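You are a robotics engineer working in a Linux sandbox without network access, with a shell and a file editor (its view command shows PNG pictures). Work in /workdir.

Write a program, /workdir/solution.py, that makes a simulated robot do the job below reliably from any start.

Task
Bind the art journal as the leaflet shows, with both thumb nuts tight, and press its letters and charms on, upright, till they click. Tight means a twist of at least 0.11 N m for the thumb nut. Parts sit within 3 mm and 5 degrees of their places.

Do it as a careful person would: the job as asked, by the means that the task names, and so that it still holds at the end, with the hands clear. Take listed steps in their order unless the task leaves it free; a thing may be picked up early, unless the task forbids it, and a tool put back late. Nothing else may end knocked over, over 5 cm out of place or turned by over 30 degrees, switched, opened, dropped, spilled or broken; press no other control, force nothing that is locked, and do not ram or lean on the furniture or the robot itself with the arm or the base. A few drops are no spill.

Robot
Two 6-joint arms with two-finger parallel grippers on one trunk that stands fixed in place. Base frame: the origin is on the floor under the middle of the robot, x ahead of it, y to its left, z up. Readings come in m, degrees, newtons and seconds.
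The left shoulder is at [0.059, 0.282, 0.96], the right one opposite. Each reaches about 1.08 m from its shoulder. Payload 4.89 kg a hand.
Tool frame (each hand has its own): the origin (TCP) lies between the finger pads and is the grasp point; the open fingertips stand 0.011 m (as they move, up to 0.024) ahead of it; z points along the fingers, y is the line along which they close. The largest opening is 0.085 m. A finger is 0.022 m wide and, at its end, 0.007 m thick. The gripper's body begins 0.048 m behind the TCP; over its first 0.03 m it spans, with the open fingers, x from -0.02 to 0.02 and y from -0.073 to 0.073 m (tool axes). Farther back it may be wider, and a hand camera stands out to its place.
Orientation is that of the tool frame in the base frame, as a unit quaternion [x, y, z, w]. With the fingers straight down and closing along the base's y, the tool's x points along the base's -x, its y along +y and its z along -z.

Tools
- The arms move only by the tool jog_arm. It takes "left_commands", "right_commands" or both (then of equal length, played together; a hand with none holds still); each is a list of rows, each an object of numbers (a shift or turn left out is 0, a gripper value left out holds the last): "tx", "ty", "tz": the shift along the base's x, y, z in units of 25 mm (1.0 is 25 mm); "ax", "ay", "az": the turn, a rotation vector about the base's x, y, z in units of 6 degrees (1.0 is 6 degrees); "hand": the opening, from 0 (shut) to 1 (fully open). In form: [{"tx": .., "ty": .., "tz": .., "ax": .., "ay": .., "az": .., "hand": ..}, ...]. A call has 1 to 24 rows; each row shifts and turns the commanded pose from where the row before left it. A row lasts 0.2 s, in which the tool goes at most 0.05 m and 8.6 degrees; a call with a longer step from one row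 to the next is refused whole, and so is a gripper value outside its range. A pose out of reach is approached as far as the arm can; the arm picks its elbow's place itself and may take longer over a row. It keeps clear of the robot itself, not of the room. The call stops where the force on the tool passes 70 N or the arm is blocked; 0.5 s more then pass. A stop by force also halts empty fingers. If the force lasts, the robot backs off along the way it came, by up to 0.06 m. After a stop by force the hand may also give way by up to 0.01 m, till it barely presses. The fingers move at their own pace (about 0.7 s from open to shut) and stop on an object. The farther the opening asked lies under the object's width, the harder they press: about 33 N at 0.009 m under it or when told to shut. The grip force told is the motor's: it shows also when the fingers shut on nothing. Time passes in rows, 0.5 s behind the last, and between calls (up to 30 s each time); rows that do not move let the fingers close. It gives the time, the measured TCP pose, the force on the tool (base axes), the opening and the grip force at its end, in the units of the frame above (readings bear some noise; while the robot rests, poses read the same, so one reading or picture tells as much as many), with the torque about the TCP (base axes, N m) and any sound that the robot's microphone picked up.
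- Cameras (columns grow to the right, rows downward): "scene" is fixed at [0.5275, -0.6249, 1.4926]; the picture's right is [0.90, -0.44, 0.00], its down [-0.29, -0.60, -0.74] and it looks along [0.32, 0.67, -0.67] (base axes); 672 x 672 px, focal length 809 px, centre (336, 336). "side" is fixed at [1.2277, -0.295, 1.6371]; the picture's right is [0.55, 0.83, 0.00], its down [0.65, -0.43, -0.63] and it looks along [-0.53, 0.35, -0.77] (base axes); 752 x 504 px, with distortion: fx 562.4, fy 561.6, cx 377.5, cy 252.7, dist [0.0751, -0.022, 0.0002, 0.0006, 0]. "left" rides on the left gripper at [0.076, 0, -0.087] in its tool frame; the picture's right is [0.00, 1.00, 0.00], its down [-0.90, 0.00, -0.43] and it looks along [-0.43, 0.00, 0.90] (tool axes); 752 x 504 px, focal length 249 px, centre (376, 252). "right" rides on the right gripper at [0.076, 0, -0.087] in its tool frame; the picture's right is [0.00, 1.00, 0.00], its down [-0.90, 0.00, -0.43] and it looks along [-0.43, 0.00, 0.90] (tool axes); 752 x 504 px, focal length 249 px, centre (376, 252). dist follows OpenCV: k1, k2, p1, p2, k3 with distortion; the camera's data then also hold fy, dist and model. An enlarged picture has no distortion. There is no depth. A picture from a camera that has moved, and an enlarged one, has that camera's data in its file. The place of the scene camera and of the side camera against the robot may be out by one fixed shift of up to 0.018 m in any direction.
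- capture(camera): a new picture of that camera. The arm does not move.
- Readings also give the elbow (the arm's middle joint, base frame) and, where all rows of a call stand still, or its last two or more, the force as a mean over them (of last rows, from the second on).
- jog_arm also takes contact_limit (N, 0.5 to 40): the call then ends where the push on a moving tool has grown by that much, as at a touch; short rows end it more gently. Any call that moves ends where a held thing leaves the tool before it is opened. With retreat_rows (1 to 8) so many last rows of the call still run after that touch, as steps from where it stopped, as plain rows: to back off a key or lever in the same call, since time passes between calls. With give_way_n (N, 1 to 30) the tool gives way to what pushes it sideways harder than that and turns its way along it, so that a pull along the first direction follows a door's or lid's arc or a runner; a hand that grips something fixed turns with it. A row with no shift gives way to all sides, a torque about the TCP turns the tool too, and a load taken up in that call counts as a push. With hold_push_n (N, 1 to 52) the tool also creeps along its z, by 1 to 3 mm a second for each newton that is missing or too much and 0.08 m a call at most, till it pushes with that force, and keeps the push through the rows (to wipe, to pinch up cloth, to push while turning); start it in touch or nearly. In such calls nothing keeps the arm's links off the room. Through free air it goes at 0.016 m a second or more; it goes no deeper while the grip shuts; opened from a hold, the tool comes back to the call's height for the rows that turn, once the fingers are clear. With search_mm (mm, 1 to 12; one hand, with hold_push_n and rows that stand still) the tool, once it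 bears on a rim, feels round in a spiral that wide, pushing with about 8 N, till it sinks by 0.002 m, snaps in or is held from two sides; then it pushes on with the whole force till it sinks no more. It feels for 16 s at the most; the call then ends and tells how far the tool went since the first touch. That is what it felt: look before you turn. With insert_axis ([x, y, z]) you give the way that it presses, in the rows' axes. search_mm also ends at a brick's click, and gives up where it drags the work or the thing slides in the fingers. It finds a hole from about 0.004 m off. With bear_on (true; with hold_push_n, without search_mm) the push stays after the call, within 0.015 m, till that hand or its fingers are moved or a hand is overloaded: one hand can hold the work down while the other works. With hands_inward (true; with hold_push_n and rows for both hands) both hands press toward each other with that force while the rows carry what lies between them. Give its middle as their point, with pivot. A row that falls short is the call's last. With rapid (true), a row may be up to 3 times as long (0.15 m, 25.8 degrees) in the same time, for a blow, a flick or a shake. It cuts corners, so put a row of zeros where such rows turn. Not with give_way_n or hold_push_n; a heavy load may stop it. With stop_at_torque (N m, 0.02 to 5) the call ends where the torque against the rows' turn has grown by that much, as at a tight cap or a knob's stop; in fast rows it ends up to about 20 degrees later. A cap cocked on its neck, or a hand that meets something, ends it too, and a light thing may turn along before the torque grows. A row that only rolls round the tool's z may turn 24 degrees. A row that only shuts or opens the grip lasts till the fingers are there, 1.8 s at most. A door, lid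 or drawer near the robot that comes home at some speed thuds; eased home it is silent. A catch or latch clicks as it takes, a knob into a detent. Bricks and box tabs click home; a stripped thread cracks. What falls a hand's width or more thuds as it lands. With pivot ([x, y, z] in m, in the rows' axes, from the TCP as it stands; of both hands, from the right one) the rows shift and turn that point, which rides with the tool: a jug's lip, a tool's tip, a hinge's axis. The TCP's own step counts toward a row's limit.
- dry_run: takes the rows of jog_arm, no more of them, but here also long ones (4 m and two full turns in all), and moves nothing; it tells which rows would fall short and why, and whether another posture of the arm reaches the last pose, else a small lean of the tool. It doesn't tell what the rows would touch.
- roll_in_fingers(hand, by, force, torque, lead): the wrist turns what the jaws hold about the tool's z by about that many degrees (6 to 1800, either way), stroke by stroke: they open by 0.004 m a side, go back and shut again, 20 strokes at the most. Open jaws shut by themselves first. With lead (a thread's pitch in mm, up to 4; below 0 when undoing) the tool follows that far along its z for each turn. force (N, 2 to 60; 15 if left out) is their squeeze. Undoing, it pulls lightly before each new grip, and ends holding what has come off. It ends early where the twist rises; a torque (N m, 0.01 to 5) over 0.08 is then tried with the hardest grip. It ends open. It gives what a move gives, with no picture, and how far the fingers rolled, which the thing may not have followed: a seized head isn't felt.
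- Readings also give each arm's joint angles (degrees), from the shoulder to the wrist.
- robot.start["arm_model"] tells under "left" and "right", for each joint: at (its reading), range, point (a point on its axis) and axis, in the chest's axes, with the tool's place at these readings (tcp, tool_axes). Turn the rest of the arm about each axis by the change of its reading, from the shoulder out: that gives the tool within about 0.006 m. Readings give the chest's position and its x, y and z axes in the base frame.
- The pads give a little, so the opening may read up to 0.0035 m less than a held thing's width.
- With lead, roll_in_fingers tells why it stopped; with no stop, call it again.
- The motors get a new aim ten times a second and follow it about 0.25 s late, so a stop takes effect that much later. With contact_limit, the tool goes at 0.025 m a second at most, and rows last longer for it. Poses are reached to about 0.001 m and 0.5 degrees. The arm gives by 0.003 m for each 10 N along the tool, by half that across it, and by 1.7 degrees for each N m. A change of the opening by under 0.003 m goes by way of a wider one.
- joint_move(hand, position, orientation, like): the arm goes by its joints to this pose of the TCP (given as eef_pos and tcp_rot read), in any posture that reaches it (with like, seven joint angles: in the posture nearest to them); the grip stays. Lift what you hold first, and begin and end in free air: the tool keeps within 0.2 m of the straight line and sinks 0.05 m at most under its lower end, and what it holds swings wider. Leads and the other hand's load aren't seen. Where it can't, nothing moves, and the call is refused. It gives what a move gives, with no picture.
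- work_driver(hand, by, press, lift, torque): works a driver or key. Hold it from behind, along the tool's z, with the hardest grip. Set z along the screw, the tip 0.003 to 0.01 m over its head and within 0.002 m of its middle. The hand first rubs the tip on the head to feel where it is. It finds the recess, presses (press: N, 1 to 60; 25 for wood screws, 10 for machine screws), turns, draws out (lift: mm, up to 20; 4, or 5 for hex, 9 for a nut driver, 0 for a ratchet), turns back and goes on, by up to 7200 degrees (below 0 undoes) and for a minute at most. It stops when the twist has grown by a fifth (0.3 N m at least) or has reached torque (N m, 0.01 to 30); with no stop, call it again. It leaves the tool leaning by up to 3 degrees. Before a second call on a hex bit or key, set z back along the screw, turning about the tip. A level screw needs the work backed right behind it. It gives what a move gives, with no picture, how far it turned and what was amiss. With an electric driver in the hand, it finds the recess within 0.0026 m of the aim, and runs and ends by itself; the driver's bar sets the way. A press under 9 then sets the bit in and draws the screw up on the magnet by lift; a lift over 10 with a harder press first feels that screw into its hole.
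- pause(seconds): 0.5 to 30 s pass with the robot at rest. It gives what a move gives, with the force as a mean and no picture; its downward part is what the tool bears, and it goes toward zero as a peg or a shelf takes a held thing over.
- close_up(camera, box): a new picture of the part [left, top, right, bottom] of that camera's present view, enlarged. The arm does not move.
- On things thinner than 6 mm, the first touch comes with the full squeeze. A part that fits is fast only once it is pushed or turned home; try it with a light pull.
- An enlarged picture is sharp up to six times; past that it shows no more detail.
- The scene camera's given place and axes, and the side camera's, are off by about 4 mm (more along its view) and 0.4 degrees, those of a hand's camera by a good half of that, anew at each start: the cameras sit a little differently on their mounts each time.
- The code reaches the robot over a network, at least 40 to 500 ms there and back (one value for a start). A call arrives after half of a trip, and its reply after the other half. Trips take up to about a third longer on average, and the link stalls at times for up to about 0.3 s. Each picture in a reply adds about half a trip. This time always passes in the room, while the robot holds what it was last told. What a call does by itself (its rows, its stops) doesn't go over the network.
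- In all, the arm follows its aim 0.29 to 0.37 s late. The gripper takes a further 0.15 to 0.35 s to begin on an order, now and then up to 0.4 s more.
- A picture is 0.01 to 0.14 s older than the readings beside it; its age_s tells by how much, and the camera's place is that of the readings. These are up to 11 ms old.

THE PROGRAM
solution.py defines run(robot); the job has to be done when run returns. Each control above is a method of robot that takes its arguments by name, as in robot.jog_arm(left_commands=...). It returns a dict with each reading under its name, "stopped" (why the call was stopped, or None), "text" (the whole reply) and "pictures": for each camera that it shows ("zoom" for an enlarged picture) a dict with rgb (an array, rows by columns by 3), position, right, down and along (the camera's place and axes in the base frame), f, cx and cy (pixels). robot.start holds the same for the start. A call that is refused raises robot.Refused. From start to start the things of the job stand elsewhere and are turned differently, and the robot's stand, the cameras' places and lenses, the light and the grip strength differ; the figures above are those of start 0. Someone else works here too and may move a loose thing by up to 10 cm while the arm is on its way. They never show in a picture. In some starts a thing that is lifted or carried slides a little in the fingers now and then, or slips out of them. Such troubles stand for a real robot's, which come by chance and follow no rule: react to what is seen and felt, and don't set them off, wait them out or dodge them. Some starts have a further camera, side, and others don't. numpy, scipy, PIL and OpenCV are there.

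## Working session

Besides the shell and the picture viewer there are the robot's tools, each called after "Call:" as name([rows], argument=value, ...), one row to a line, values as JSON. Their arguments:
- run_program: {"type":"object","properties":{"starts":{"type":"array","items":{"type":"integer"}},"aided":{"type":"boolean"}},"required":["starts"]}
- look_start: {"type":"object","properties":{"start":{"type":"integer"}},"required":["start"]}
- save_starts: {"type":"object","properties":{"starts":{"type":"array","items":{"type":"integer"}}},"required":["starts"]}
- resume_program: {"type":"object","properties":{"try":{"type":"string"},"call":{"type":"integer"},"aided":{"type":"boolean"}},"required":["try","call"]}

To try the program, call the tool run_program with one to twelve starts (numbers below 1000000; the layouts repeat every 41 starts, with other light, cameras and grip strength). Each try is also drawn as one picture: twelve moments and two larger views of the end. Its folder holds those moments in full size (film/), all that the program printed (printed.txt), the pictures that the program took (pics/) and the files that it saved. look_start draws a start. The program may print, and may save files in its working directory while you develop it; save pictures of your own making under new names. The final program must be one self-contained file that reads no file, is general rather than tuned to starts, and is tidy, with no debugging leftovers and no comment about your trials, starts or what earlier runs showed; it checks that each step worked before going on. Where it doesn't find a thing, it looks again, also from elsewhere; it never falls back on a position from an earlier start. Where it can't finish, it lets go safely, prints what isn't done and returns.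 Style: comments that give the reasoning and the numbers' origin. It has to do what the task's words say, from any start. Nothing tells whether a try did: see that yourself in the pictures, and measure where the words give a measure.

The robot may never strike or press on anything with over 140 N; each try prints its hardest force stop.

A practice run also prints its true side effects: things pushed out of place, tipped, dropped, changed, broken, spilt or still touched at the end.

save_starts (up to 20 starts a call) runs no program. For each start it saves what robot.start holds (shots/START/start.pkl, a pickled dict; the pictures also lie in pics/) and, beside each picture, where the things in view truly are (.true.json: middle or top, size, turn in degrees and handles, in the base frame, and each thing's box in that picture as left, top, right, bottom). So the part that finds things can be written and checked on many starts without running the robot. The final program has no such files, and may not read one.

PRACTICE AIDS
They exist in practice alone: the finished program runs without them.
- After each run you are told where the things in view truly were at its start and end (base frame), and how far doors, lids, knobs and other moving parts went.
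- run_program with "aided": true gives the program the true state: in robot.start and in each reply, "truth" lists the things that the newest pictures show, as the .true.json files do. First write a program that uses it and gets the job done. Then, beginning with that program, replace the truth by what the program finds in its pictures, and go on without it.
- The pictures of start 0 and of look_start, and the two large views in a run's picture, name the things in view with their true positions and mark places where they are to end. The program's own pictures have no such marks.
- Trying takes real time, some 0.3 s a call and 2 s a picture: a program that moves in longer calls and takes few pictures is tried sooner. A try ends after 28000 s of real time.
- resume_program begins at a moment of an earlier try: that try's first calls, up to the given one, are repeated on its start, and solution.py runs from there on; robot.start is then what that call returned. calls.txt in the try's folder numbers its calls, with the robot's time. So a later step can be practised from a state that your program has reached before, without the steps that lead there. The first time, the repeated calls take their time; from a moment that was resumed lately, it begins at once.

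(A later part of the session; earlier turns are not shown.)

View /workdir/view/scenes0.png

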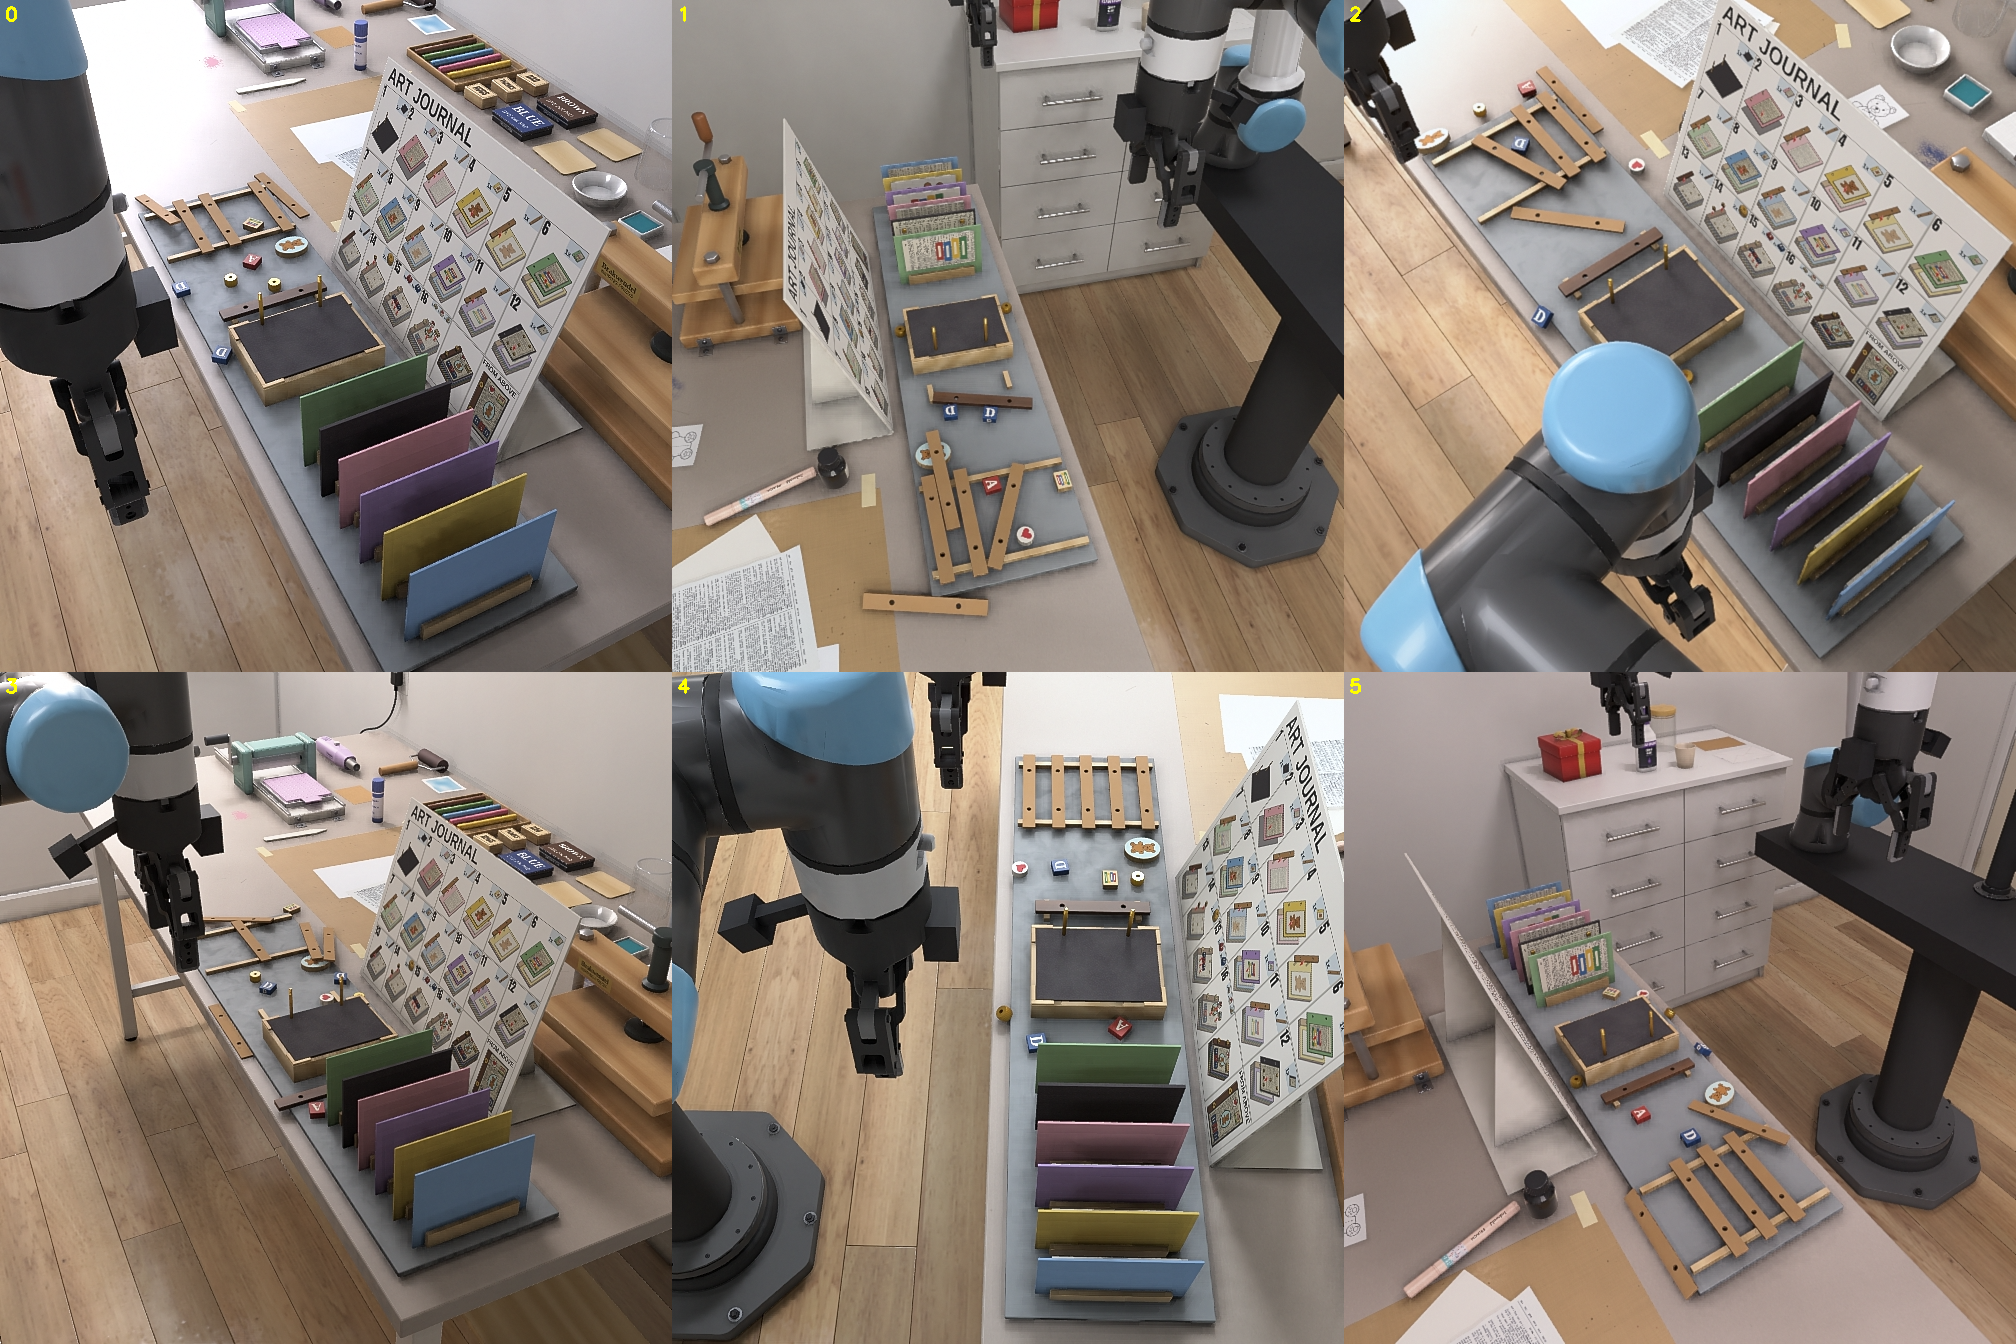

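View /workdir/view/scenes6.png

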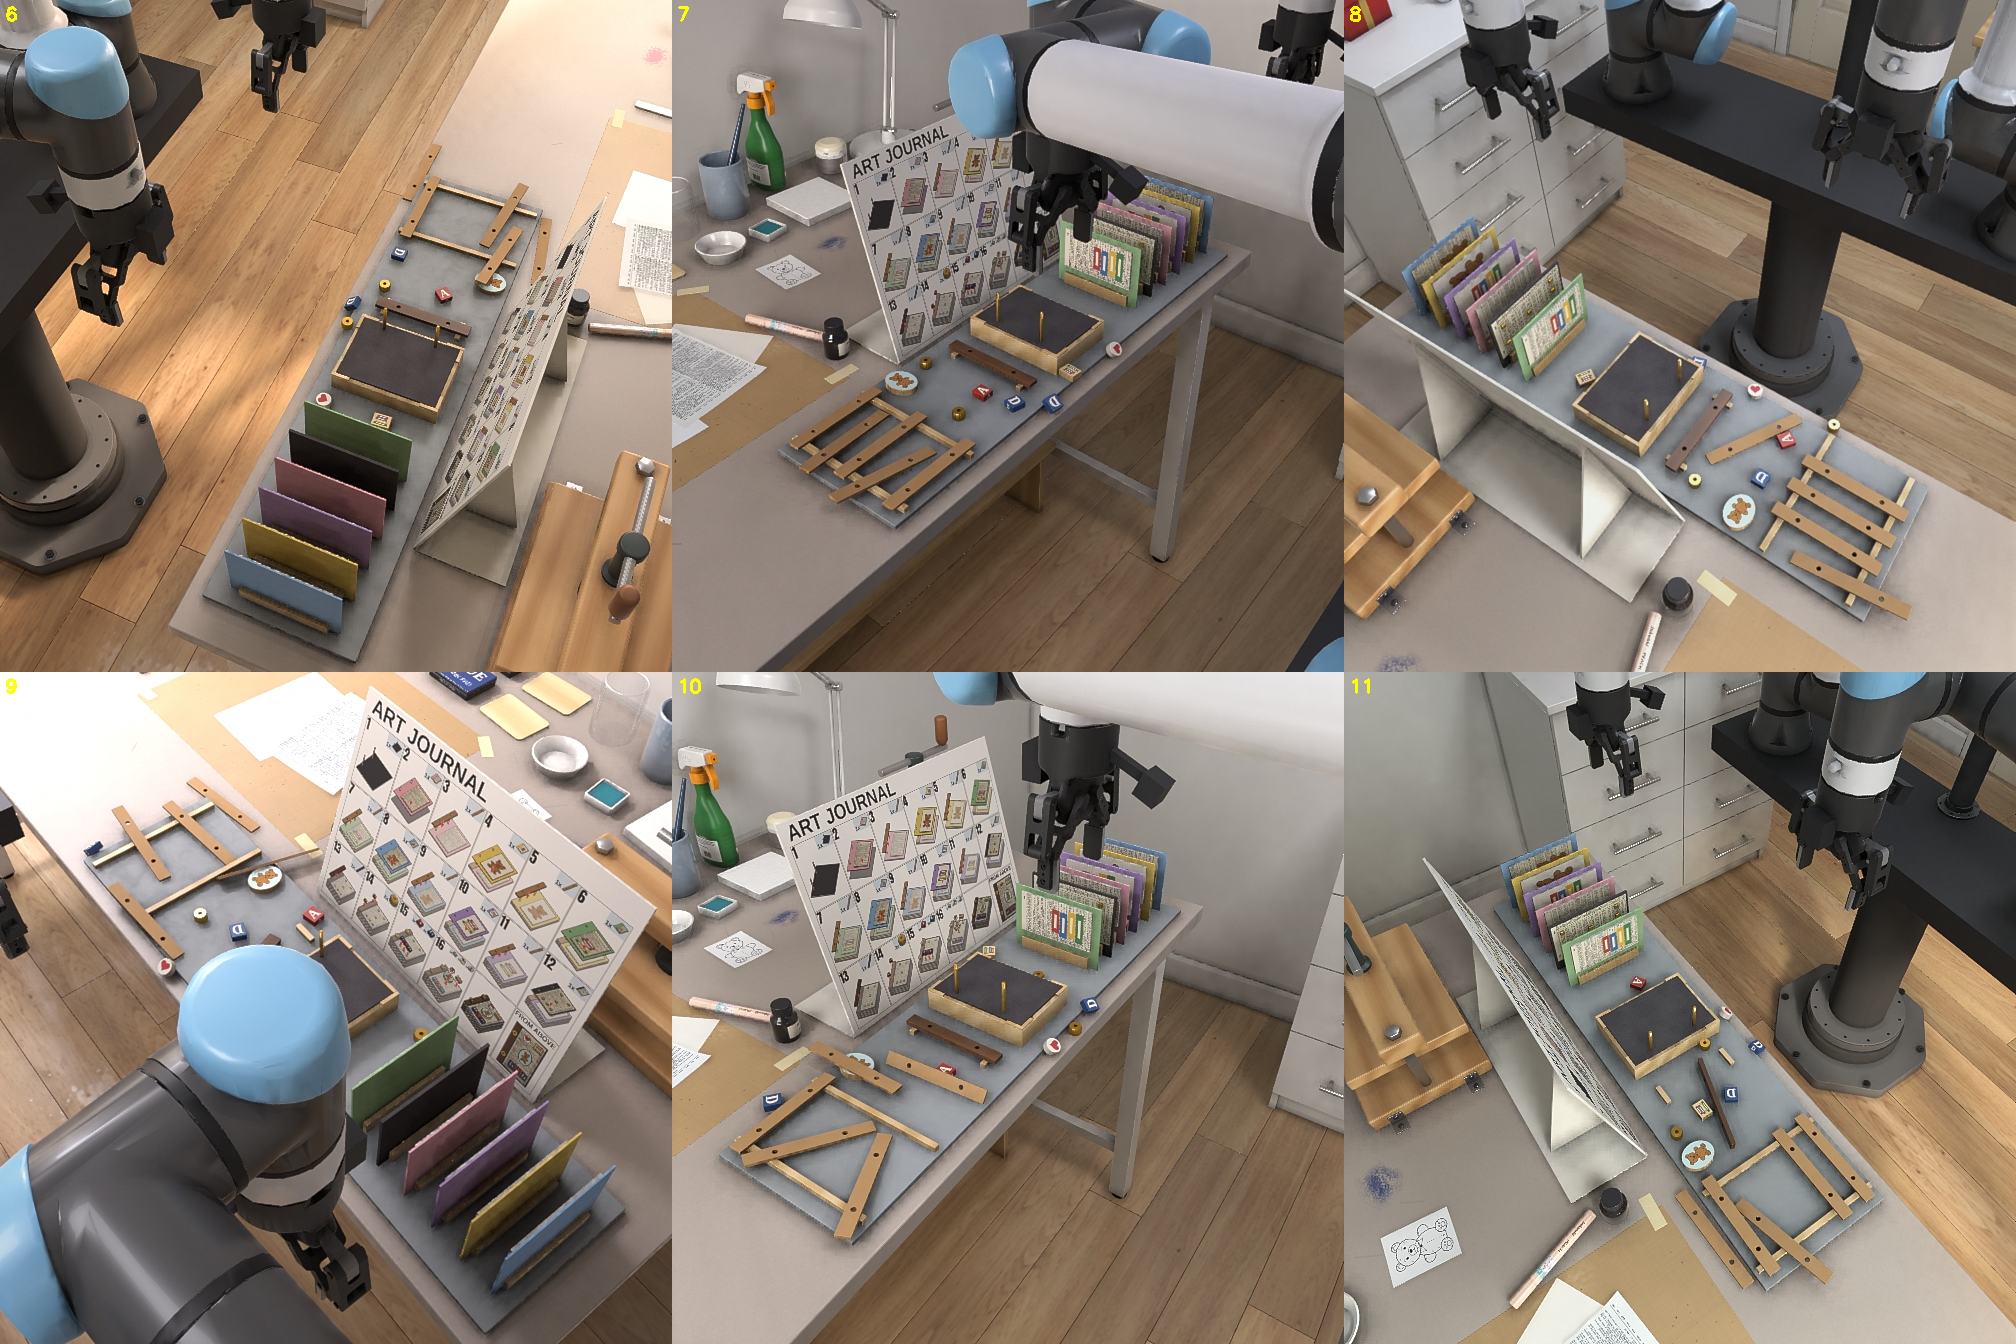

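```bash
cd /workdir; cat > tools/truth.py <<'E'
import json,glob,pickle,numpy as np
def truth(s):
    T=[]
    for f in sorted(glob.glob(f'/workdir/shots/{s}/pics/*.true.json')):
        for t in json.load(open(f))['things']:
            if not any(u['name']==t['name'] and u.get('centre')==t.get('centre') for u in T): T.append(t)
    return T
def start(s): return pickle.load(open(f'/workdir/shots/{s}/start.pkl','rb'))
E
python3 -c "
import sys; sys.path.insert(0,'tools')
from truth import *
from collections import Counter
for s in range(41):
    T=truth(s); d=start(s)
    g=[t for t in T if 'page' in t['name'] or 'cover' in t['name']]
    g.sort(key=lambda t:-t['centre'][1])
    print(s,[t['name'].split()[0] for t in g],g[0]['centre'],g[-1]['centre'],g[0]['yaw'],d['chest position'],list(d['pictures']), d['left_eef_pos'],d['right_eef_pos'])
print(Counter(t['name'] for s in range(41) for t in truth(s)))
print(Counter(k for s in range(41) for t in truth(s) for k in t))
"
```

```text
0 ['green', 'front', 'pink', 'purple', 'yellow', 'blue'] [0.808, -0.097, 0.843] [0.808, -0.322, 0.843] 90.0 [-0.0, -0.0001, 0.9601] ['scene', 'right', 'left', 'side'] [0.6014, 0.2805, 1.1215] [0.5338, -0.2636, 1.097]
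1 ['green', 'front', 'pink', 'purple', 'yellow', 'blue'] [0.758, -0.147, 0.843] [0.758, -0.372, 0.843] 90.0 [-0.0001, -0.0001, 0.96] ['scene', 'right', 'left', 'side'] [0.537, 0.1615, 1.1371] [0.6222, -0.4016, 1.0848]
2 ['green', 'front', 'pink', 'purple', 'yellow', 'blue'] [0.758, -0.047, 0.843] [0.758, -0.272, 0.843] 90.0 [-0.0001, -0.0, 0.9598] ['scene', 'right', 'left', 'side'] [0.5814, 0.3202, 1.0804] [0.5333, -0.1726, 1.0542]
3 ['green', 'front', 'pink', 'purple', 'yellow', 'blue'] [0.758, -0.197, 0.843] [0.758, -0.422, 0.843] 90.0 [0.0, -0.0001, 0.96] ['scene', 'right', 'left', 'side'] [0.5428, 0.1405, 1.1443] [0.4953, -0.2623, 1.1443]
4 ['green', 'front', 'pink', 'purple', 'yellow', 'blue'] [0.708, -0.097, 0.843] [0.708, -0.322, 0.843] 90.0 [0.0001, -0.0, 0.9598] ['scene', 'right', 'left', 'side'] [0.5427, 0.1407, 1.0826] [0.5186, -0.2124, 1.1388]
5 ['green', 'front', 'pink', 'purple', 'yellow', 'blue'] [0.858, -0.147, 0.843] [0.858, -0.372, 0.843] 90.0 [0.0, 0.0001, 0.9601] ['scene', 'right', 'left', 'side'] [0.5784, 0.1946, 1.1405] [0.6283, -0.3569, 1.1507]
6 ['green', 'front', 'pink', 'purple', 'yellow', 'blue'] [0.758, -0.097, 0.843] [0.758, -0.322, 0.843] 90.0 [0.0, 0.0, 0.9601] ['scene', 'right', 'left', 'side'] [0.5097, 0.2334, 1.11] [0.5298, -0.1826, 1.155]
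7 ['green', 'front', 'pink', 'purple', 'yellow', 'blue'] [0.708, -0.197, 0.843] [0.708, -0.422, 0.843] 90.0 [0.0, 0.0001, 0.96] ['scene', 'right', 'left', 'side'] [0.5386, 0.1549, 1.0905] [0.5261, -0.395, 1.0839]
8 ['green', 'front', 'pink', 'purple', 'yellow', 'blue'] [0.708, -0.097, 0.843] [0.708, -0.322, 0.843] 90.0 [-0.0002, 0.0001, 0.96] ['scene', 'right', 'left', 'side'] [0.5003, 0.2528, 1.1294] [0.5764, -0.2315, 1.0772]
9 ['green', 'front', 'pink', 'purple', 'yellow', 'blue'] [0.808, -0.097, 0.843] [0.808, -0.322, 0.843] 90.0 [0.0, -0.0002, 0.9599] ['scene', 'right', 'left', 'side'] [0.5268, 0.1916, 1.0544] [0.5619, -0.2365, 1.0732]
10 ['green', 'front', 'pink', 'purple', 'yellow', 'blue'] [0.708, -0.197, 0.843] [0.708, -0.422, 0.843] 90.0 [0.0001, 0.0001, 0.9598] ['scene', 'right', 'left', 'side'] [0.5595, 0.0338, 1.0845] [0.5263, -0.4899, 1.0895]
11 ['green', 'front', 'pink', 'purple', 'yellow', 'blue'] [0.758, -0.047, 0.843] [0.758, -0.272, 0.843] 90.0 [-0.0002, -0.0001, 0.96] ['scene', 'right', 'left', 'side'] [0.558, 0.2143, 1.0932] [0.6451, -0.1819, 1.0553]
12 ['green', 'front', 'pink', 'purple', 'yellow', 'blue'] [0.758, -0.097, 0.843] [0.758, -0.322, 0.843] 90.0 [0.0001, 0.0, 0.96] ['scene', 'right', 'left', 'side'] [0.5223, 0.2034, 1.1012] [0.5105, -0.2311, 1.1292]
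13 ['green', 'front', 'pink', 'purple', 'yellow', 'blue'] [0.708, -0.147, 0.843] [0.708, -0.372, 0.843] 90.0 [-0.0001, -0.0002, 0.9599] ['scene', 'right', 'left', 'side'] [0.5486, 0.1158, 1.0596] [0.6359, -0.4102, 1.1253]
14 ['green', 'front', 'pink', 'purple', 'yellow', 'blue'] [0.808, 0.003, 0.843] [0.808, -0.222, 0.843] 90.0 [-0.0001, -0.0001, 0.9601] ['scene', 'right', 'left', 'side'] [0.5196, 0.3234, 1.1056] [0.5307, -0.1799, 1.0561]
15 ['green', 'front', 'pink', 'purple', 'yellow', 'blue'] [0.858, -0.097, 0.843] [0.858, -0.322, 0.843] 90.0 [0.0001, 0.0001, 0.96] ['scene', 'right', 'left', 'side'] [0.5873, 0.1761, 1.1245] [0.5175, -0.2157, 1.0546]
16 ['green', 'front', 'pink', 'purple', 'yellow', 'blue'] [0.758, -0.197, 0.843] [0.758, -0.422, 0.843] 90.0 [-0.0001, 0.0, 0.9601] ['scene', 'right', 'left', 'side'] [0.5372, 0.1595, 1.1523] [0.6403, -0.3886, 1.0979]
17 ['green', 'front', 'pink', 'purple', 'yellow', 'blue'] [0.758, -0.097, 0.843] [0.758, -0.322, 0.843] 90.0 [-0.0, 0.0, 0.9598] ['scene', 'right', 'left', 'side'] [0.4976, 0.2578, 1.0678] [0.6436, -0.2304, 1.09]
18 ['green', 'front', 'pink', 'purple', 'yellow', 'blue'] [0.908, -0.147, 0.843] [0.908, -0.372, 0.843] 90.0 [0.0, -0.0001, 0.96] ['scene', 'right', 'left', 'side'] [0.5302, 0.1825, 1.1366] [0.6845, -0.2972, 1.0569]
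19 ['green', 'front', 'pink', 'purple', 'yellow', 'blue'] [0.858, -0.147, 0.843] [0.858, -0.372, 0.843] 90.0 [0.0, -0.0001, 0.9599] ['scene', 'right', 'left', 'side'] [0.5253, 0.1957, 1.1334] [0.4823, -0.2861, 1.153]
20 ['green', 'front', 'pink', 'purple', 'yellow', 'blue'] [0.708, -0.047, 0.843] [0.708, -0.272, 0.843] 90.0 [-0.0, 0.0001, 0.9601] ['scene', 'right', 'left', 'side'] [0.5227, 0.2026, 1.0545] [0.5201, -0.2091, 1.1344]
21 ['green', 'front', 'pink', 'purple', 'yellow', 'blue'] [0.858, -0.197, 0.843] [0.858, -0.422, 0.843] 90.0 [0.0001, -0.0, 0.9602] ['scene', 'right', 'left', 'side'] [0.5577, 0.2125, 1.0767] [0.5363, -0.2742, 1.0961]
22 ['green', 'front', 'pink', 'purple', 'yellow', 'blue'] [0.708, -0.147, 0.843] [0.708, -0.372, 0.843] 90.0 [0.0, 0.0, 0.96] ['scene', 'right', 'left', 'side'] [0.5429, 0.1397, 1.0565] [0.5529, -0.3433, 1.0758]
23 ['green', 'front', 'pink', 'purple', 'yellow', 'blue'] [0.858, -0.097, 0.843] [0.858, -0.322, 0.843] 90.0 [-0.0001, 0.0001, 0.96] ['scene', 'right', 'left', 'side'] [0.5751, 0.2875, 1.0766] [0.5322, -0.1757, 1.1301]
24 ['green', 'front', 'pink', 'purple', 'yellow', 'blue'] [0.858, -0.197, 0.843] [0.858, -0.422, 0.843] 90.0 [-0.0001, 0.0001, 0.9599] ['scene', 'right', 'left', 'side'] [0.5439, 0.1358, 1.0989] [0.5904, -0.2892, 1.1522]
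25 ['green', 'front', 'pink', 'purple', 'yellow', 'blue'] [0.858, -0.147, 0.843] [0.858, -0.372, 0.843] 90.0 [0.0, -0.0001, 0.96] ['scene', 'right', 'left', 'side'] [0.5227, 0.203, 1.1548] [0.5687, -0.3661, 1.1023]
26 ['green', 'front', 'pink', 'purple', 'yellow', 'blue'] [0.858, -0.147, 0.843] [0.858, -0.372, 0.843] 90.0 [0.0, 0.0, 0.96] ['scene', 'right', 'left', 'side'] [0.6102, 0.2497, 1.0571] [0.53, -0.3523, 1.1217]
27 ['green', 'front', 'pink', 'purple', 'yellow', 'blue'] [0.808, -0.147, 0.843] [0.808, -0.372, 0.843] 90.0 [0.0001, -0.0, 0.9601] ['scene', 'right', 'left', 'side'] [0.5264, 0.1922, 1.1582] [0.5932, -0.3327, 1.0713]
28 ['green', 'front', 'pink', 'purple', 'yellow', 'blue'] [0.858, -0.047, 0.843] [0.858, -0.272, 0.843] 90.0 [0.0, -0.0001, 0.96] ['scene', 'right', 'left', 'side'] [0.4745, 0.2986, 1.1476] [0.57, -0.2158, 1.1142]
29 ['green', 'front', 'pink', 'purple', 'yellow', 'blue'] [0.758, 0.003, 0.843] [0.758, -0.222, 0.843] 90.0 [-0.0001, 0.0001, 0.9601] ['scene', 'right', 'left', 'side'] [0.5568, 0.3605, 1.1063] [0.6159, -0.1569, 1.0922]
30 ['green', 'front', 'pink', 'purple', 'yellow', 'blue'] [0.758, -0.097, 0.843] [0.758, -0.322, 0.843] 90.0 [-0.0001, 0.0, 0.96] ['scene', 'right', 'left', 'side'] [0.6792, 0.2837, 1.0582] [0.5851, -0.2496, 1.0564]
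31 ['green', 'front', 'pink', 'purple', 'yellow', 'blue'] [0.808, -0.147, 0.843] [0.808, -0.372, 0.843] 90.0 [-0.0, -0.0001, 0.9598] ['scene', 'right', 'left', 'side'] [0.599, 0.216, 1.0612] [0.5938, -0.3359, 1.0827]
32 ['green', 'front', 'pink', 'purple', 'yellow', 'blue'] [0.758, -0.097, 0.843] [0.758, -0.322, 0.843] 90.0 [-0.0002, -0.0, 0.96] ['scene', 'right', 'left', 'side'] [0.519, 0.2118, 1.0827] [0.569, -0.2789, 1.1383]
33 ['green', 'front', 'pink', 'purple', 'yellow', 'blue'] [0.758, 0.003, 0.843] [0.758, -0.222, 0.843] 90.0 [-0.0001, 0.0, 0.9602] ['scene', 'right', 'left', 'side'] [0.6179, 0.4278, 1.1413] [0.5485, -0.1145, 1.1207]
34 ['green', 'front', 'pink', 'purple', 'yellow', 'blue'] [0.858, -0.047, 0.843] [0.858, -0.272, 0.843] 90.0 [0.0001, -0.0, 0.9601] ['scene', 'right', 'left', 'side'] [0.5969, 0.3517, 1.1305] [0.5861, -0.1803, 1.0713]
35 ['green', 'front', 'pink', 'purple', 'yellow', 'blue'] [0.708, -0.047, 0.843] [0.708, -0.272, 0.843] 90.0 [0.0001, -0.0001, 0.9599] ['scene', 'right', 'left', 'side'] [0.6272, 0.2778, 1.138] [0.5351, -0.1665, 1.0703]
36 ['green', 'front', 'pink', 'purple', 'yellow', 'blue'] [0.758, -0.047, 0.843] [0.758, -0.272, 0.843] 90.0 [0.0, 0.0001, 0.9601] ['scene', 'right', 'left', 'side'] [0.5851, 0.3794, 1.0754] [0.5772, -0.2518, 1.146]
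37 ['green', 'front', 'pink', 'purple', 'yellow', 'blue'] [0.758, 0.003, 0.843] [0.758, -0.222, 0.843] 90.0 [0.0002, 0.0002, 0.9601] ['scene', 'right', 'left', 'side'] [0.515, 0.222, 1.0698] [0.5455, -0.1294, 1.1335]
38 ['green', 'front', 'pink', 'purple', 'yellow', 'blue'] [0.758, -0.047, 0.843] [0.758, -0.272, 0.843] 90.0 [-0.0002, 0.0001, 0.96] ['scene', 'right', 'left', 'side'] [0.4973, 0.2589, 1.082] [0.6273, -0.2728, 1.1156]
39 ['green', 'front', 'pink', 'purple', 'yellow', 'blue'] [0.808, -0.147, 0.843] [0.808, -0.372, 0.843] 90.0 [-0.0, -0.0001, 0.96] ['scene', 'right', 'left', 'side'] [0.6141, 0.2786, 1.0748] [0.5546, -0.2888, 1.1513]
40 ['green', 'front', 'pink', 'purple', 'yellow', 'blue'] [0.858, -0.097, 0.843] [0.858, -0.322, 0.843] 90.0 [0.0002, 0.0002, 0.9603] ['scene', 'right', 'left', 'side'] [0.6161, 0.2801, 1.1318] [0.53, -0.3124, 1.07]
Counter({'spacer strip': 205, 'thumb nut': 82, 'letter tile': 82, 'pink journal page': 41, 'yellow journal page': 41, 'green journal page': 41, 'blue journal page': 41, 'purple journal page': 41, 'front cover': 41, 'spine bar': 41})
Counter({'name': 656, 'centre': 656, 'size': 656, 'yaw': 656, 'tilt': 656, 'foot_top_z': 656, 'box': 637})
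```

```bash
cd /workdir; python3 -c "
import sys; sys.path.insert(0,'tools')
from truth import *
for s in range(41):
    T=truth(s); d=start(s)
    g=[t for t in T if 'green' in t['name']][0]['centre']
    o=np.array([g[0],g[1]+0.097,0])
    L=[]
    for t in T:
        if 'page' in t['name'] or 'cover' in t['name']: continue
        c=np.array(t['centre'])-o
        L.append('%s(%d,%d,%d y%d t%d)'%(t['name'].split()[1][0],c[0]*1000,c[1]*1000,round(c[2]*1000),t['yaw'],t['tilt']))
    print(s,o[:2].round(3),' '.join(sorted(L)))
"
```

```text
0 [0.808 0.   ] b(0,166,800 y-90 t0) n(-35,239,795 y22 t0) n(15,203,795 y124 t0) s(-42,385,799 y0 t0) s(-77,453,798 y-173 t12) s(0,385,799 y0 t0) s(121,431,782 y-173 t0) s(83,385,799 y0 t0) t(-103,252,794 y-179 t0) t(7,267,794 y130 t0)
1 [ 0.758 -0.05 ] b(-14,198,797 y75 t3) n(-94,10,795 y110 t0) n(89,24,795 y176 t0) s(-7,388,799 y-25 t0) s(113,474,787 y-107 t35) s(42,385,799 y0 t0) s(66,317,800 y-178 t3) s(84,385,799 y1 t0) t(-20,224,794 y160 t0) t(3,340,794 y95 t0)
2 [0.758 0.05 ] b(0,165,800 y-90 t0) n(-23,-18,795 y164 t0) n(4,498,786 y-60 t0) s(-5,259,791 y-136 t0) s(-7,375,799 y-160 t0) s(118,442,782 y0 t0) s(42,385,799 y0 t0) s(83,385,799 y0 t0) t(-110,155,791 y-77 t31) t(79,493,785 y79 t0)
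3 [ 0.758 -0.1  ] b(-46,-37,792 y-90 t0) n(-33,275,795 y-90 t0) n(89,147,795 y-60 t0) s(-114,169,782 y0 t0) s(0,385,799 y0 t0) s(1,479,793 y48 t11) s(120,325,794 y-24 t10) s(92,341,798 y-15 t5) t(-26,237,794 y-50 t0) t(-76,-70,794 y161 t0)
4 [0.708 0.   ] b(0,166,800 y-90 t0) n(-112,6,791 y129 t39) n(63,222,795 y-26 t0) s(-41,385,799 y0 t0) s(-83,385,799 y0 t0) s(0,385,799 y0 t0) s(42,385,799 y0 t0) s(84,385,799 y0 t0) t(-72,-37,794 y-80 t0) t(27,-15,794 y139 t0)
5 [ 0.858 -0.05 ] b(0,165,800 y-90 t0) n(-112,32,790 y28 t39) n(90,106,795 y90 t0) s(-42,385,799 y0 t0) s(-66,297,797 y28 t5) s(0,385,799 y0 t0) s(110,390,787 y180 t36) s(42,385,799 y0 t0) t(-110,141,791 y93 t42) t(40,214,794 y90 t0)
6 [0.758 0.   ] b(0,166,800 y-90 t0) n(-101,112,795 y73 t0) n(-76,203,795 y45 t0) s(-114,480,782 y180 t0) s(-83,385,799 y0 t0) s(128,384,782 y9 t0) s(50,423,797 y172 t5) s(69,334,798 y-7 t6) t(-79,275,794 y-90 t0) t(14,223,794 y47 t0)
7 [ 0.708 -0.1  ] b(0,166,800 y-90 t0) n(-32,275,795 y-90 t0) n(78,220,795 y-90 t0) s(-39,421,797 y171 t5) s(-83,385,799 y0 t0) s(0,385,799 y0 t0) s(43,408,797 y-176 t4) s(84,385,799 y0 t0) t(-27,220,794 y-90 t0) t(-76,210,794 y164 t0)
8 [0.708 0.   ] b(0,166,800 y-90 t0) n(-119,319,786 y-175 t0) n(69,203,795 y75 t0) s(-34,236,791 y61 t0) s(-41,385,799 y0 t0) s(0,385,799 y0 t0) s(42,385,799 y0 t0) s(78,436,798 y-176 t6) t(-55,275,794 y-127 t0) t(-95,100,794 y15 t0)
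9 [0.808 0.   ] b(-45,159,799 y-70 t5) n(-33,275,795 y-90 t0) n(72,-50,795 y0 t0) s(-27,439,799 y175 t6) s(-96,312,798 y4 t5) s(117,448,782 y-173 t0) s(49,406,796 y5 t4) s(92,295,797 y-103 t48) t(-83,478,790 y-78 t40) t(85,182,794 y10 t0)
10 [ 0.708 -0.1  ] b(0,166,800 y-90 t0) n(-117,40,786 y-169 t0) n(-13,-26,795 y-19 t0) s(-24,235,797 y-86 t51) s(-67,409,797 y26 t4) s(23,403,796 y-31 t4) s(70,283,801 y-91 t0) s(84,385,799 y0 t0) t(-27,220,794 y-90 t0) t(121,376,785 y141 t0)
11 [0.758 0.05 ] b(3,222,798 y168 t90) n(-44,129,795 y-87 t0) n(78,230,795 y-116 t0) s(-42,385,799 y0 t0) s(-83,385,799 y0 t0) s(120,376,782 y2 t0) s(50,433,798 y12 t6) s(83,385,799 y0 t0) t(-111,178,791 y99 t32) t(-23,-36,794 y30 t0)
12 [0.758 0.   ] b(0,166,800 y-90 t0) n(-112,430,789 y90 t90) n(89,-15,795 y88 t0) s(-109,328,788 y180 t42) s(4,437,799 y169 t6) s(42,385,799 y0 t0) s(54,275,797 y-105 t7) s(83,385,799 y0 t0) t(-110,157,791 y-53 t28) t(-75,261,794 y-111 t0)
13 [ 0.708 -0.05 ] b(-26,168,798 y-92 t4) n(-70,-11,795 y132 t0) n(120,438,786 y67 t0) s(-41,385,799 y0 t0) s(-83,385,799 y0 t0) s(0,385,799 y0 t0) s(42,385,799 y0 t0) s(84,385,799 y0 t0) t(22,236,794 y-11 t0) t(79,149,794 y134 t0)
14 [0.808 0.1  ] b(-43,201,792 y-118 t0) n(-93,425,795 y-45 t0) n(121,377,786 y95 t0) s(-42,385,799 y0 t0) s(0,385,799 y0 t0) s(41,385,799 y0 t0) s(83,385,799 y0 t0) s(86,480,790 y-135 t7) t(-101,87,794 y12 t0) t(-108,178,793 y148 t41)
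15 [0.858 0.   ] b(-34,158,799 y86 t5) n(-76,-57,795 y-176 t0) n(-92,72,795 y-15 t0) s(-42,385,799 y0 t0) s(-45,286,791 y88 t0) s(103,342,794 y-73 t19) s(114,459,787 y-168 t32) s(21,236,796 y-78 t37) t(-113,195,790 y-11 t32) t(79,222,794 y-73 t0)
16 [ 0.758 -0.1  ] b(-35,-37,792 y91 t0) n(-28,262,795 y-38 t0) n(5,133,795 y-126 t0) s(-125,453,782 y175 t180) s(-42,385,799 y0 t0) s(0,385,799 y0 t0) s(42,385,799 y0 t0) s(83,385,799 y0 t0) t(-72,-64,794 y-71 t0) t(-95,347,794 y46 t0)
17 [0.758 0.   ] b(-46,206,792 y-82 t0) n(-50,532,786 y24 t0) n(10,151,795 y-159 t0) s(-42,385,799 y0 t0) s(-83,385,799 y0 t0) s(0,385,799 y0 t0) s(42,385,799 y0 t0) s(83,385,799 y0 t0) t(-79,275,794 y-90 t0) t(3,265,794 y-134 t0)
18 [ 0.908 -0.05 ] b(0,165,800 y-90 t0) n(-26,130,795 y27 t0) n(-53,360,795 y-45 t0) s(-39,292,791 y-107 t0) s(-87,484,794 y-166 t9) s(126,358,787 y169 t12) s(41,385,799 y0 t0) s(5,435,798 y-179 t6) t(-115,285,790 y5 t90) t(7,251,794 y5 t0)
19 [ 0.858 -0.05 ] b(17,-36,792 y-88 t0) n(-25,198,795 y-81 t0) n(-33,275,795 y-90 t0) s(-47,147,796 y100 t39) s(-80,445,799 y-5 t0) s(115,383,791 y16 t7) s(42,385,799 y0 t0) s(87,320,800 y1 t3) t(-108,189,792 y-39 t35) t(34,-63,794 y-167 t0)
20 [0.708 0.05 ] b(-36,177,801 y-65 t1) n(-36,301,795 y58 t0) n(-73,-34,795 y-155 t0) s(-105,366,794 y10 t30) s(-70,446,799 y18 t0) s(106,456,791 y26 t12) s(112,336,794 y-89 t28) s(16,442,799 y177 t0) t(-79,275,794 y-90 t0) t(79,159,794 y-127 t0)
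21 [ 0.858 -0.1  ] b(18,-39,792 y102 t0) n(-23,166,795 y-72 t0) n(50,132,795 y179 t0) s(-22,293,797 y-170 t4) s(-25,440,799 y43 t7) s(-79,213,791 y-175 t0) s(55,488,788 y-70 t10) s(83,385,799 y0 t0) t(117,352,785 y-3 t0) t(89,141,794 y-1 t0)
22 [ 0.708 -0.05 ] b(92,14,792 y0 t0) n(-117,268,786 y-9 t0) n(31,-63,795 y-45 t0) s(-73,331,799 y-1 t6) s(0,385,799 y0 t0) s(123,412,786 y9 t30) s(64,298,797 y0 t5) s(84,385,799 y0 t0) t(-27,220,794 y-90 t0) t(-85,429,794 y1 t0)
23 [0.858 0.   ] b(0,166,800 y-90 t0) n(39,200,795 y-25 t0) n(78,220,795 y-90 t0) s(-43,443,799 y156 t0) s(-48,277,799 y83 t6) s(-97,133,791 y1 t0) s(0,385,799 y0 t0) s(62,475,794 y157 t10) t(-79,275,794 y-91 t0) t(41,-16,794 y-158 t0)
24 [ 0.858 -0.1  ] b(0,166,800 y-90 t0) n(-118,249,786 y16 t0) n(-121,145,789 y77 t90) s(-42,385,799 y0 t0) s(-83,385,799 y0 t0) s(100,479,787 y79 t31) s(71,274,801 y-17 t0) s(95,369,791 y-118 t0) t(-113,105,790 y6 t33) t(-79,275,794 y-90 t0)
25 [ 0.858 -0.05 ] b(-32,179,792 y58 t0) n(-120,-34,789 y85 t90) n(-91,56,795 y28 t0) s(-42,385,799 y0 t0) s(-97,328,799 y165 t0) s(0,385,799 y0 t0) s(107,479,788 y1 t53) s(57,436,798 y-11 t6) t(-79,275,794 y-90 t0) t(42,565,785 y-145 t0)
26 [ 0.858 -0.05 ] b(0,165,800 y-90 t0) n(-115,221,786 y-112 t0) n(-2,201,795 y-164 t0) s(-42,385,799 y0 t0) s(-94,429,798 y-178 t5) s(0,385,799 y0 t0) s(42,385,799 y0 t0) s(83,385,799 y0 t0) t(-113,278,790 y23 t26) t(19,286,794 y-83 t0)
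27 [ 0.808 -0.05 ] b(-25,137,792 y89 t0) n(-1,236,795 y71 t0) n(-113,177,790 y29 t41) s(-28,483,794 y-12 t9) s(-84,385,799 y0 t0) s(0,385,799 y0 t0) s(115,329,795 y143 t13) s(35,321,799 y3 t6) t(-41,181,794 y-119 t0) t(-69,230,794 y-3 t0)
28 [0.858 0.05 ] b(0,165,800 y-90 t0) n(-33,275,795 y-90 t0) n(-49,377,795 y72 t0) s(-83,385,799 y0 t0) s(0,385,799 y0 t0) s(104,474,791 y107 t18) s(122,357,788 y-157 t10) s(44,348,797 y19 t5) t(-101,153,794 y-112 t0) t(-112,216,791 y-74 t30)
29 [0.758 0.1  ] b(-11,143,797 y96 t3) n(-9,-22,795 y143 t0) n(118,390,786 y-105 t0) s(-11,479,793 y-40 t10) s(0,385,799 y0 t0) s(20,228,801 y-82 t0) s(78,478,786 y-90 t31) s(83,385,799 y0 t0) t(-79,275,794 y-90 t0) t(-85,-46,794 y-89 t0)
30 [0.758 0.   ] b(4,145,797 y-77 t4) n(118,366,786 y-77 t0) n(61,225,795 y-20 t0) s(-42,385,799 y0 t0) s(-83,385,799 y0 t0) s(42,385,799 y0 t0) s(59,282,791 y87 t0) s(96,480,787 y68 t36) t(-28,220,794 y-90 t0) t(-79,275,794 y-90 t0)
31 [ 0.808 -0.05 ] b(47,214,798 y15 t4) n(-115,152,786 y-97 t0) n(-95,54,795 y-124 t0) s(-26,194,791 y2 t0) s(-42,385,799 y0 t0) s(0,385,799 y0 t0) s(41,385,799 y0 t0) s(83,385,799 y0 t0) t(-92,195,794 y120 t0) t(-96,103,794 y-97 t0)
32 [0.758 0.   ] b(-47,167,800 y111 t6) n(-42,497,786 y83 t0) n(-90,25,795 y-106 t0) s(-42,236,791 y-83 t0) s(0,385,799 y0 t0) s(42,385,799 y0 t0) s(83,385,799 y0 t0) s(88,284,801 y-97 t0) t(-17,270,794 y-103 t0) t(12,216,794 y168 t0)
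33 [0.758 0.1  ] b(-41,-34,792 y-78 t0) n(-114,126,786 y60 t0) n(54,135,795 y56 t0) s(-42,385,799 y0 t0) s(0,385,799 y0 t0) s(36,432,798 y-4 t5) s(39,253,800 y-167 t8) s(83,385,799 y0 t0) t(-94,62,794 y157 t0) t(69,-20,794 y-89 t0)
34 [0.858 0.05 ] b(26,134,792 y88 t0) n(-75,-28,795 y107 t0) n(-78,285,795 y78 t0) s(-82,420,797 y161 t5) s(0,385,799 y0 t0) s(42,385,799 y0 t0) s(66,481,782 y87 t0) s(82,309,798 y-3 t5) t(-108,62,792 y-114 t34) t(-112,-20,790 y2 t35)
35 [0.708 0.05 ] b(0,165,800 y-90 t0) n(-110,44,789 y-91 t90) n(-111,192,789 y-89 t90) s(-20,263,796 y83 t5) s(0,385,799 y0 t0) s(112,419,790 y-27 t10) s(42,385,799 y0 t0) s(76,466,796 y2 t11) t(-1,-59,794 y-34 t0) t(-59,-22,794 y-63 t0)
36 [0.758 0.05 ] b(0,165,800 y-90 t0) n(-34,241,795 y105 t0) n(77,220,795 y-90 t0) s(-3,475,787 y90 t40) s(-42,385,799 y0 t0) s(25,268,801 y-179 t0) s(42,385,799 y1 t0) s(83,385,799 y0 t0) t(-114,387,790 y87 t27) t(-83,-42,794 y65 t0)
37 [0.758 0.1  ] b(0,166,800 y-90 t0) n(-46,218,795 y172 t0) n(-49,-19,795 y10 t0) s(-19,443,799 y-5 t0) s(-74,347,797 y-180 t5) s(0,385,799 y0 t0) s(100,301,797 y-62 t13) s(83,385,799 y0 t0) t(-6,-24,794 y108 t0) t(-99,-14,794 y38 t0)
38 [0.758 0.05 ] b(16,220,792 y-1 t0) n(-74,190,795 y-44 t0) n(87,183,795 y72 t0) s(-42,385,799 y0 t0) s(-82,464,796 y-20 t11) s(0,385,799 y0 t0) s(42,385,799 y0 t0) s(83,385,799 y0 t0) t(-107,56,793 y-129 t36) t(-49,246,794 y28 t0)
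39 [ 0.808 -0.05 ] b(-1,234,792 y-90 t0) n(-101,360,795 y-146 t0) n(-47,157,795 y98 t0) s(-50,430,798 y-178 t5) s(0,385,799 y-1 t0) s(118,325,788 y-16 t13) s(17,351,797 y0 t5) s(72,463,796 y-173 t11) t(-111,51,791 y93 t38) t(-18,-62,794 y4 t0)
40 [0.858 0.   ] b(28,215,802 y14 t0) n(-102,151,795 y25 t0) n(-21,-54,795 y-58 t0) s(-42,385,799 y0 t0) s(-86,314,798 y-161 t6) s(111,359,787 y-180 t35) s(42,385,799 y0 t0) s(58,477,794 y-161 t10) t(1,385,794 y172 t0) t(87,-55,794 y-101 t0)
```

Call:
look_start(start=4)

```text
time_s: 0.0
left_eef_pos: [0.5427, 0.1407, 1.0826]
left_tcp_rot: [0.0, 1.0, 0.0, 0.0]
left_contact_force: [0.3, 0.6, 0.8]
left_wrist_torque: [-0.01, -0.03, 0.0]
left_gripper_width: 0.0855
left_gripper_force: 0.1
left_joint angles: [16.1, 7.2, 0.0, 91.2, 98.4, 90.0, 16.1]
left_elbow: [0.107, 0.3964, 1.3808]
right_eef_pos: [0.5186, -0.2124, 1.1388]
right_tcp_rot: [0.0, 1.0, 0.0, 0.0]
right_contact_force: [-0.5, 0.1, -0.9]
right_wrist_torque: [-0.01, -0.05, 0.0]
right_gripper_width: 0.0852
right_gripper_force: 0.0
right_joint angles: [8.9, -0.9, 0.0, 91.5, 90.6, 90.0, 8.9]
right_elbow: [0.051, -0.4129, 1.384]
chest position: [0.0001, -0.0, 0.9598]
chest axes: [[1.0, -0.0002, 0.0], [0.0002, 1.0, 0.0], [0.0, 0.0, 1.0]]
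pictures: runs/004_start4/pics/000_scene.png, runs/004_start4/pics/000_right.png, runs/004_start4/pics/000_left.png, runs/004_start4/pics/000_side.png
```

```bash
cd /workdir; cat > solution.py <<'E'
import numpy as np, time, os, sys, inspect
from scipy.spatial.transform import Rotation as Rot
def run(robot):
    print(os.getcwd(), sys.version)
    s=robot.start
    def go(hand,p,R,st):
        p0=np.array(st[hand+'_eef_pos']); R0=Rot.from_quat(st[hand+'_tcp_rot'])
        dv=(R*R0.inv()).as_rotvec(degrees=True); d=np.array(p)-p0
        n=int(max(1,np.ceil(np.linalg.norm(d)/0.04),np.ceil(np.linalg.norm(dv)/8)))
        row=dict(zip(['tx','ty','tz','ax','ay','az'],map(float,list(d/n/0.025)+list(dv/n/6))))
        t=time.time()
        r=robot.jog_arm(**{hand+'_commands':[row]*n})
        print(r['text'],list(r['pictures']),list(r),time.time()-t)
        return r
    D=Rot.from_quat([0,1,0,0])
    R=Rot.from_euler('y',-45,degrees=True)*D
    r=go('right',[0.66,-0.05,1.02],R,s)
    t=time.time()
    c=robot.capture(camera='right'); print(c['text'],time.time()-t)
    for box in ([226,0,376,120],[376,0,526,120],[200,100,552,340]):
        t=time.time()
        c=robot.close_up(camera='right',box=box); print(c['text'],time.time()-t)
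        print({k:(v if k!='rgb' else v.shape) for k,v in c['pictures']['zoom'].items()})
E
```

```text
(no output)
```

Call:
run_program(starts=[4])

```text
start 4: the program ran to its end; ended at 3 s after 5 calls; force stops 0; side effects: none; picture: runs/005_start4/film.png
truly, at the start (base frame, m): pink journal page middle [0.708, -0.187, 0.843], turned 90.0 degrees; spacer strip middle [0.624, 0.385, 0.799], turned 0.0 degrees; yellow journal page middle [0.708, -0.277, 0.843], turned 90.0 degrees; spacer strip middle [0.666, 0.385, 0.799], turned 0.0 degrees; green journal page middle [0.708, -0.097, 0.843], turned 90.0 degrees; spacer strip middle [0.708, 0.385, 0.799], turned 0.0 degrees; blue journal page middle [0.708, -0.322, 0.843], turned 90.0 degrees; spacer strip middle [0.75, 0.385, 0.799], turned 0.0 degrees; purple journal page middle [0.708, -0.232, 0.843], turned 90.0 degrees; spacer strip middle [0.792, 0.385, 0.799], turned 0.0 degrees; front cover middle [0.708, -0.143, 0.843], turned 90.0 degrees; spine bar middle [0.708, 0.166, 0.8], turned -90.0 degrees; thumb nut middle [0.595, 0.006, 0.791], turned 129.0 degrees; thumb nut middle [0.771, 0.222, 0.795], turned -26.0 degrees; letter tile middle [0.635, -0.037, 0.794], turned -80.0 degrees; letter tile middle [0.735, -0.015, 0.794], turned 139.0 degrees
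truly, at the end (base frame, m): pink journal page middle [0.708, -0.187, 0.843], turned 90.0 degrees; spacer strip middle [0.624, 0.385, 0.799], turned 0.0 degrees; yellow journal page middle [0.708, -0.277, 0.843], turned 90.0 degrees; spacer strip middle [0.666, 0.385, 0.799], turned 0.0 degrees; green journal page middle [0.708, -0.097, 0.843], turned 90.0 degrees; spacer strip middle [0.708, 0.385, 0.799], turned 0.0 degrees; blue journal page middle [0.708, -0.322, 0.843], turned 90.0 degrees; spacer strip middle [0.75, 0.385, 0.799], turned 0.0 degrees; purple journal page middle [0.708, -0.232, 0.843], turned 90.0 degrees; spacer strip middle [0.792, 0.385, 0.799], turned 0.0 degrees; front cover middle [0.708, -0.143, 0.843], turned 90.0 degrees; spine bar middle [0.708, 0.166, 0.8], turned -90.0 degrees; thumb nut middle [0.595, 0.006, 0.791], turned 129.0 degrees; thumb nut middle [0.771, 0.222, 0.795], turned -26.0 degrees; letter tile middle [0.635, -0.037, 0.794], turned -80.0 degrees; letter tile middle [0.735, -0.015, 0.794], turned 139.0 degrees
/workdir/runs/005_start4 3.13.15 (main, Aug  5 2026, 12:25:43) [GCC 15.3.0]
time_s: 2.1
left_eef_pos: [0.5426, 0.1407, 1.0827]
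left_tcp_rot: [0.0, 1.0, 0.0, 0.0]
left_contact_force: [0.0, 0.6, 0.4]
left_wrist_torque: [-0.01, -0.01, -0.01]
left_gripper_width: 0.0855
left_gripper_force: 0.1
left_joint angles: [16.2, 7.2, 0.0, 91.2, 98.4, 90.0, 16.1]
left_elbow: [0.107, 0.3964, 1.3808]
right_eef_pos: [0.6616, -0.0497, 1.0202]
right_tcp_rot: [0.001, 0.925, 0.0, 0.381]
right_contact_force: [-0.2, -0.2, -0.9]
right_wrist_torque: [0.05, -0.01, 0.0]
right_gripper_width: 0.0852
right_gripper_force: 0.1
right_joint angles: [27.0, 22.0, 0.0, 103.7, 167.1, 108.7, 20.0]
right_elbow: [0.1993, -0.3438, 1.357]
right joints allow a turn about the tool's z of: [150.0, -190.0]
chest position: [-0.0, -0.0001, 0.9598]
chest axes: [[1.0, 0.0001, 0.0001], [-0.0001, 1.0, 0.0001], [-0.0001, -0.0001, 1.0]] [] ['stopped', 'text', 'time_s', 'left_eef_pos', 'left_tcp_rot', 'left_contact_force', 'left_wrist_torque', 'left_gripper_width', 'left_gripper_force', 'left_joint angles', 'left_elbow', 'right_eef_pos', 'right_tcp_rot', 'right_contact_force', 'right_wrist_torque', 'right_gripper_width', 'right_gripper_force', 'right_joint angles', 'right_elbow', "right joints allow a turn about the tool's z of", 'chest position', 'chest axes', 'pictures'] 2.2176074981689453
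taken 2.222681760787964
4.20 times; it has an f, cx and cy of its own 1.3338680267333984
{'position': array([ 0.5462, -0.0507,  1.0281]), 'right': array([-0.0025,  1.    ,  0.0031]), 'down': array([ 0.3362, -0.0021,  0.9418]), 'along': array([ 0.9418,  0.0034, -0.3362]), 'f': 1046.2, 'cx': 691.0, 'cy': 1058.4, 'age_s': 0.095, 'rgb': (504, 752, 3)}
4.20 times; it has an f, cx and cy of its own 1.079395055770874
{'position': array([ 0.5462, -0.0508,  1.0281]), 'right': array([-0.0025,  1.    ,  0.0033]), 'down': array([ 0.3359, -0.0023,  0.9419]), 'along': array([ 0.9419,  0.0035, -0.3359]), 'f': 1046.2, 'cx': 61.0, 'cy': 1058.4, 'age_s': 0.07, 'rgb': (504, 752, 3)}
2.10 times; it has an f, cx and cy of its own 1.0248408317565918
{'position': array([ 0.5463, -0.0507,  1.0281]), 'right': array([-0.0025,  1.    ,  0.0033]), 'down': array([ 0.3359, -0.0022,  0.9419]), 'along': array([ 0.9419,  0.0035, -0.3359]), 'f': 523.1, 'cx': 376.0, 'cy': 319.2, 'age_s': 0.087, 'rgb': (504, 752, 3)}
```

```bash
cd /workdir; ls -R runs/005_start4; cat runs/005_start4/calls.txt
```

```text
runs/005_start4:
calls.txt
film
film.png
pics
printed.txt
solution.py

runs/005_start4/film:
00_0s.png
01_0s.png
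02_0s.png
03_0s.png
04_0s.png
05_0s.png
06_3s.png
07_3s.png
08_3s.png
09_3s.png
10_3s.png
11_3s.png

runs/005_start4/pics:
000_left.json
000_left.png
000_right.json
000_right.png
000_scene.json
000_scene.png
000_side.json
000_side.png
002_right.json
002_right.png
003_zoom.json
003_zoom.png
004_zoom.json
004_zoom.png
005_zoom.json
005_zoom.png
1 2.1 s jog_arm
2 2.3 s capture
3 2.6 s close_up
4 2.9 s close_up
5 3.2 s close_up
```

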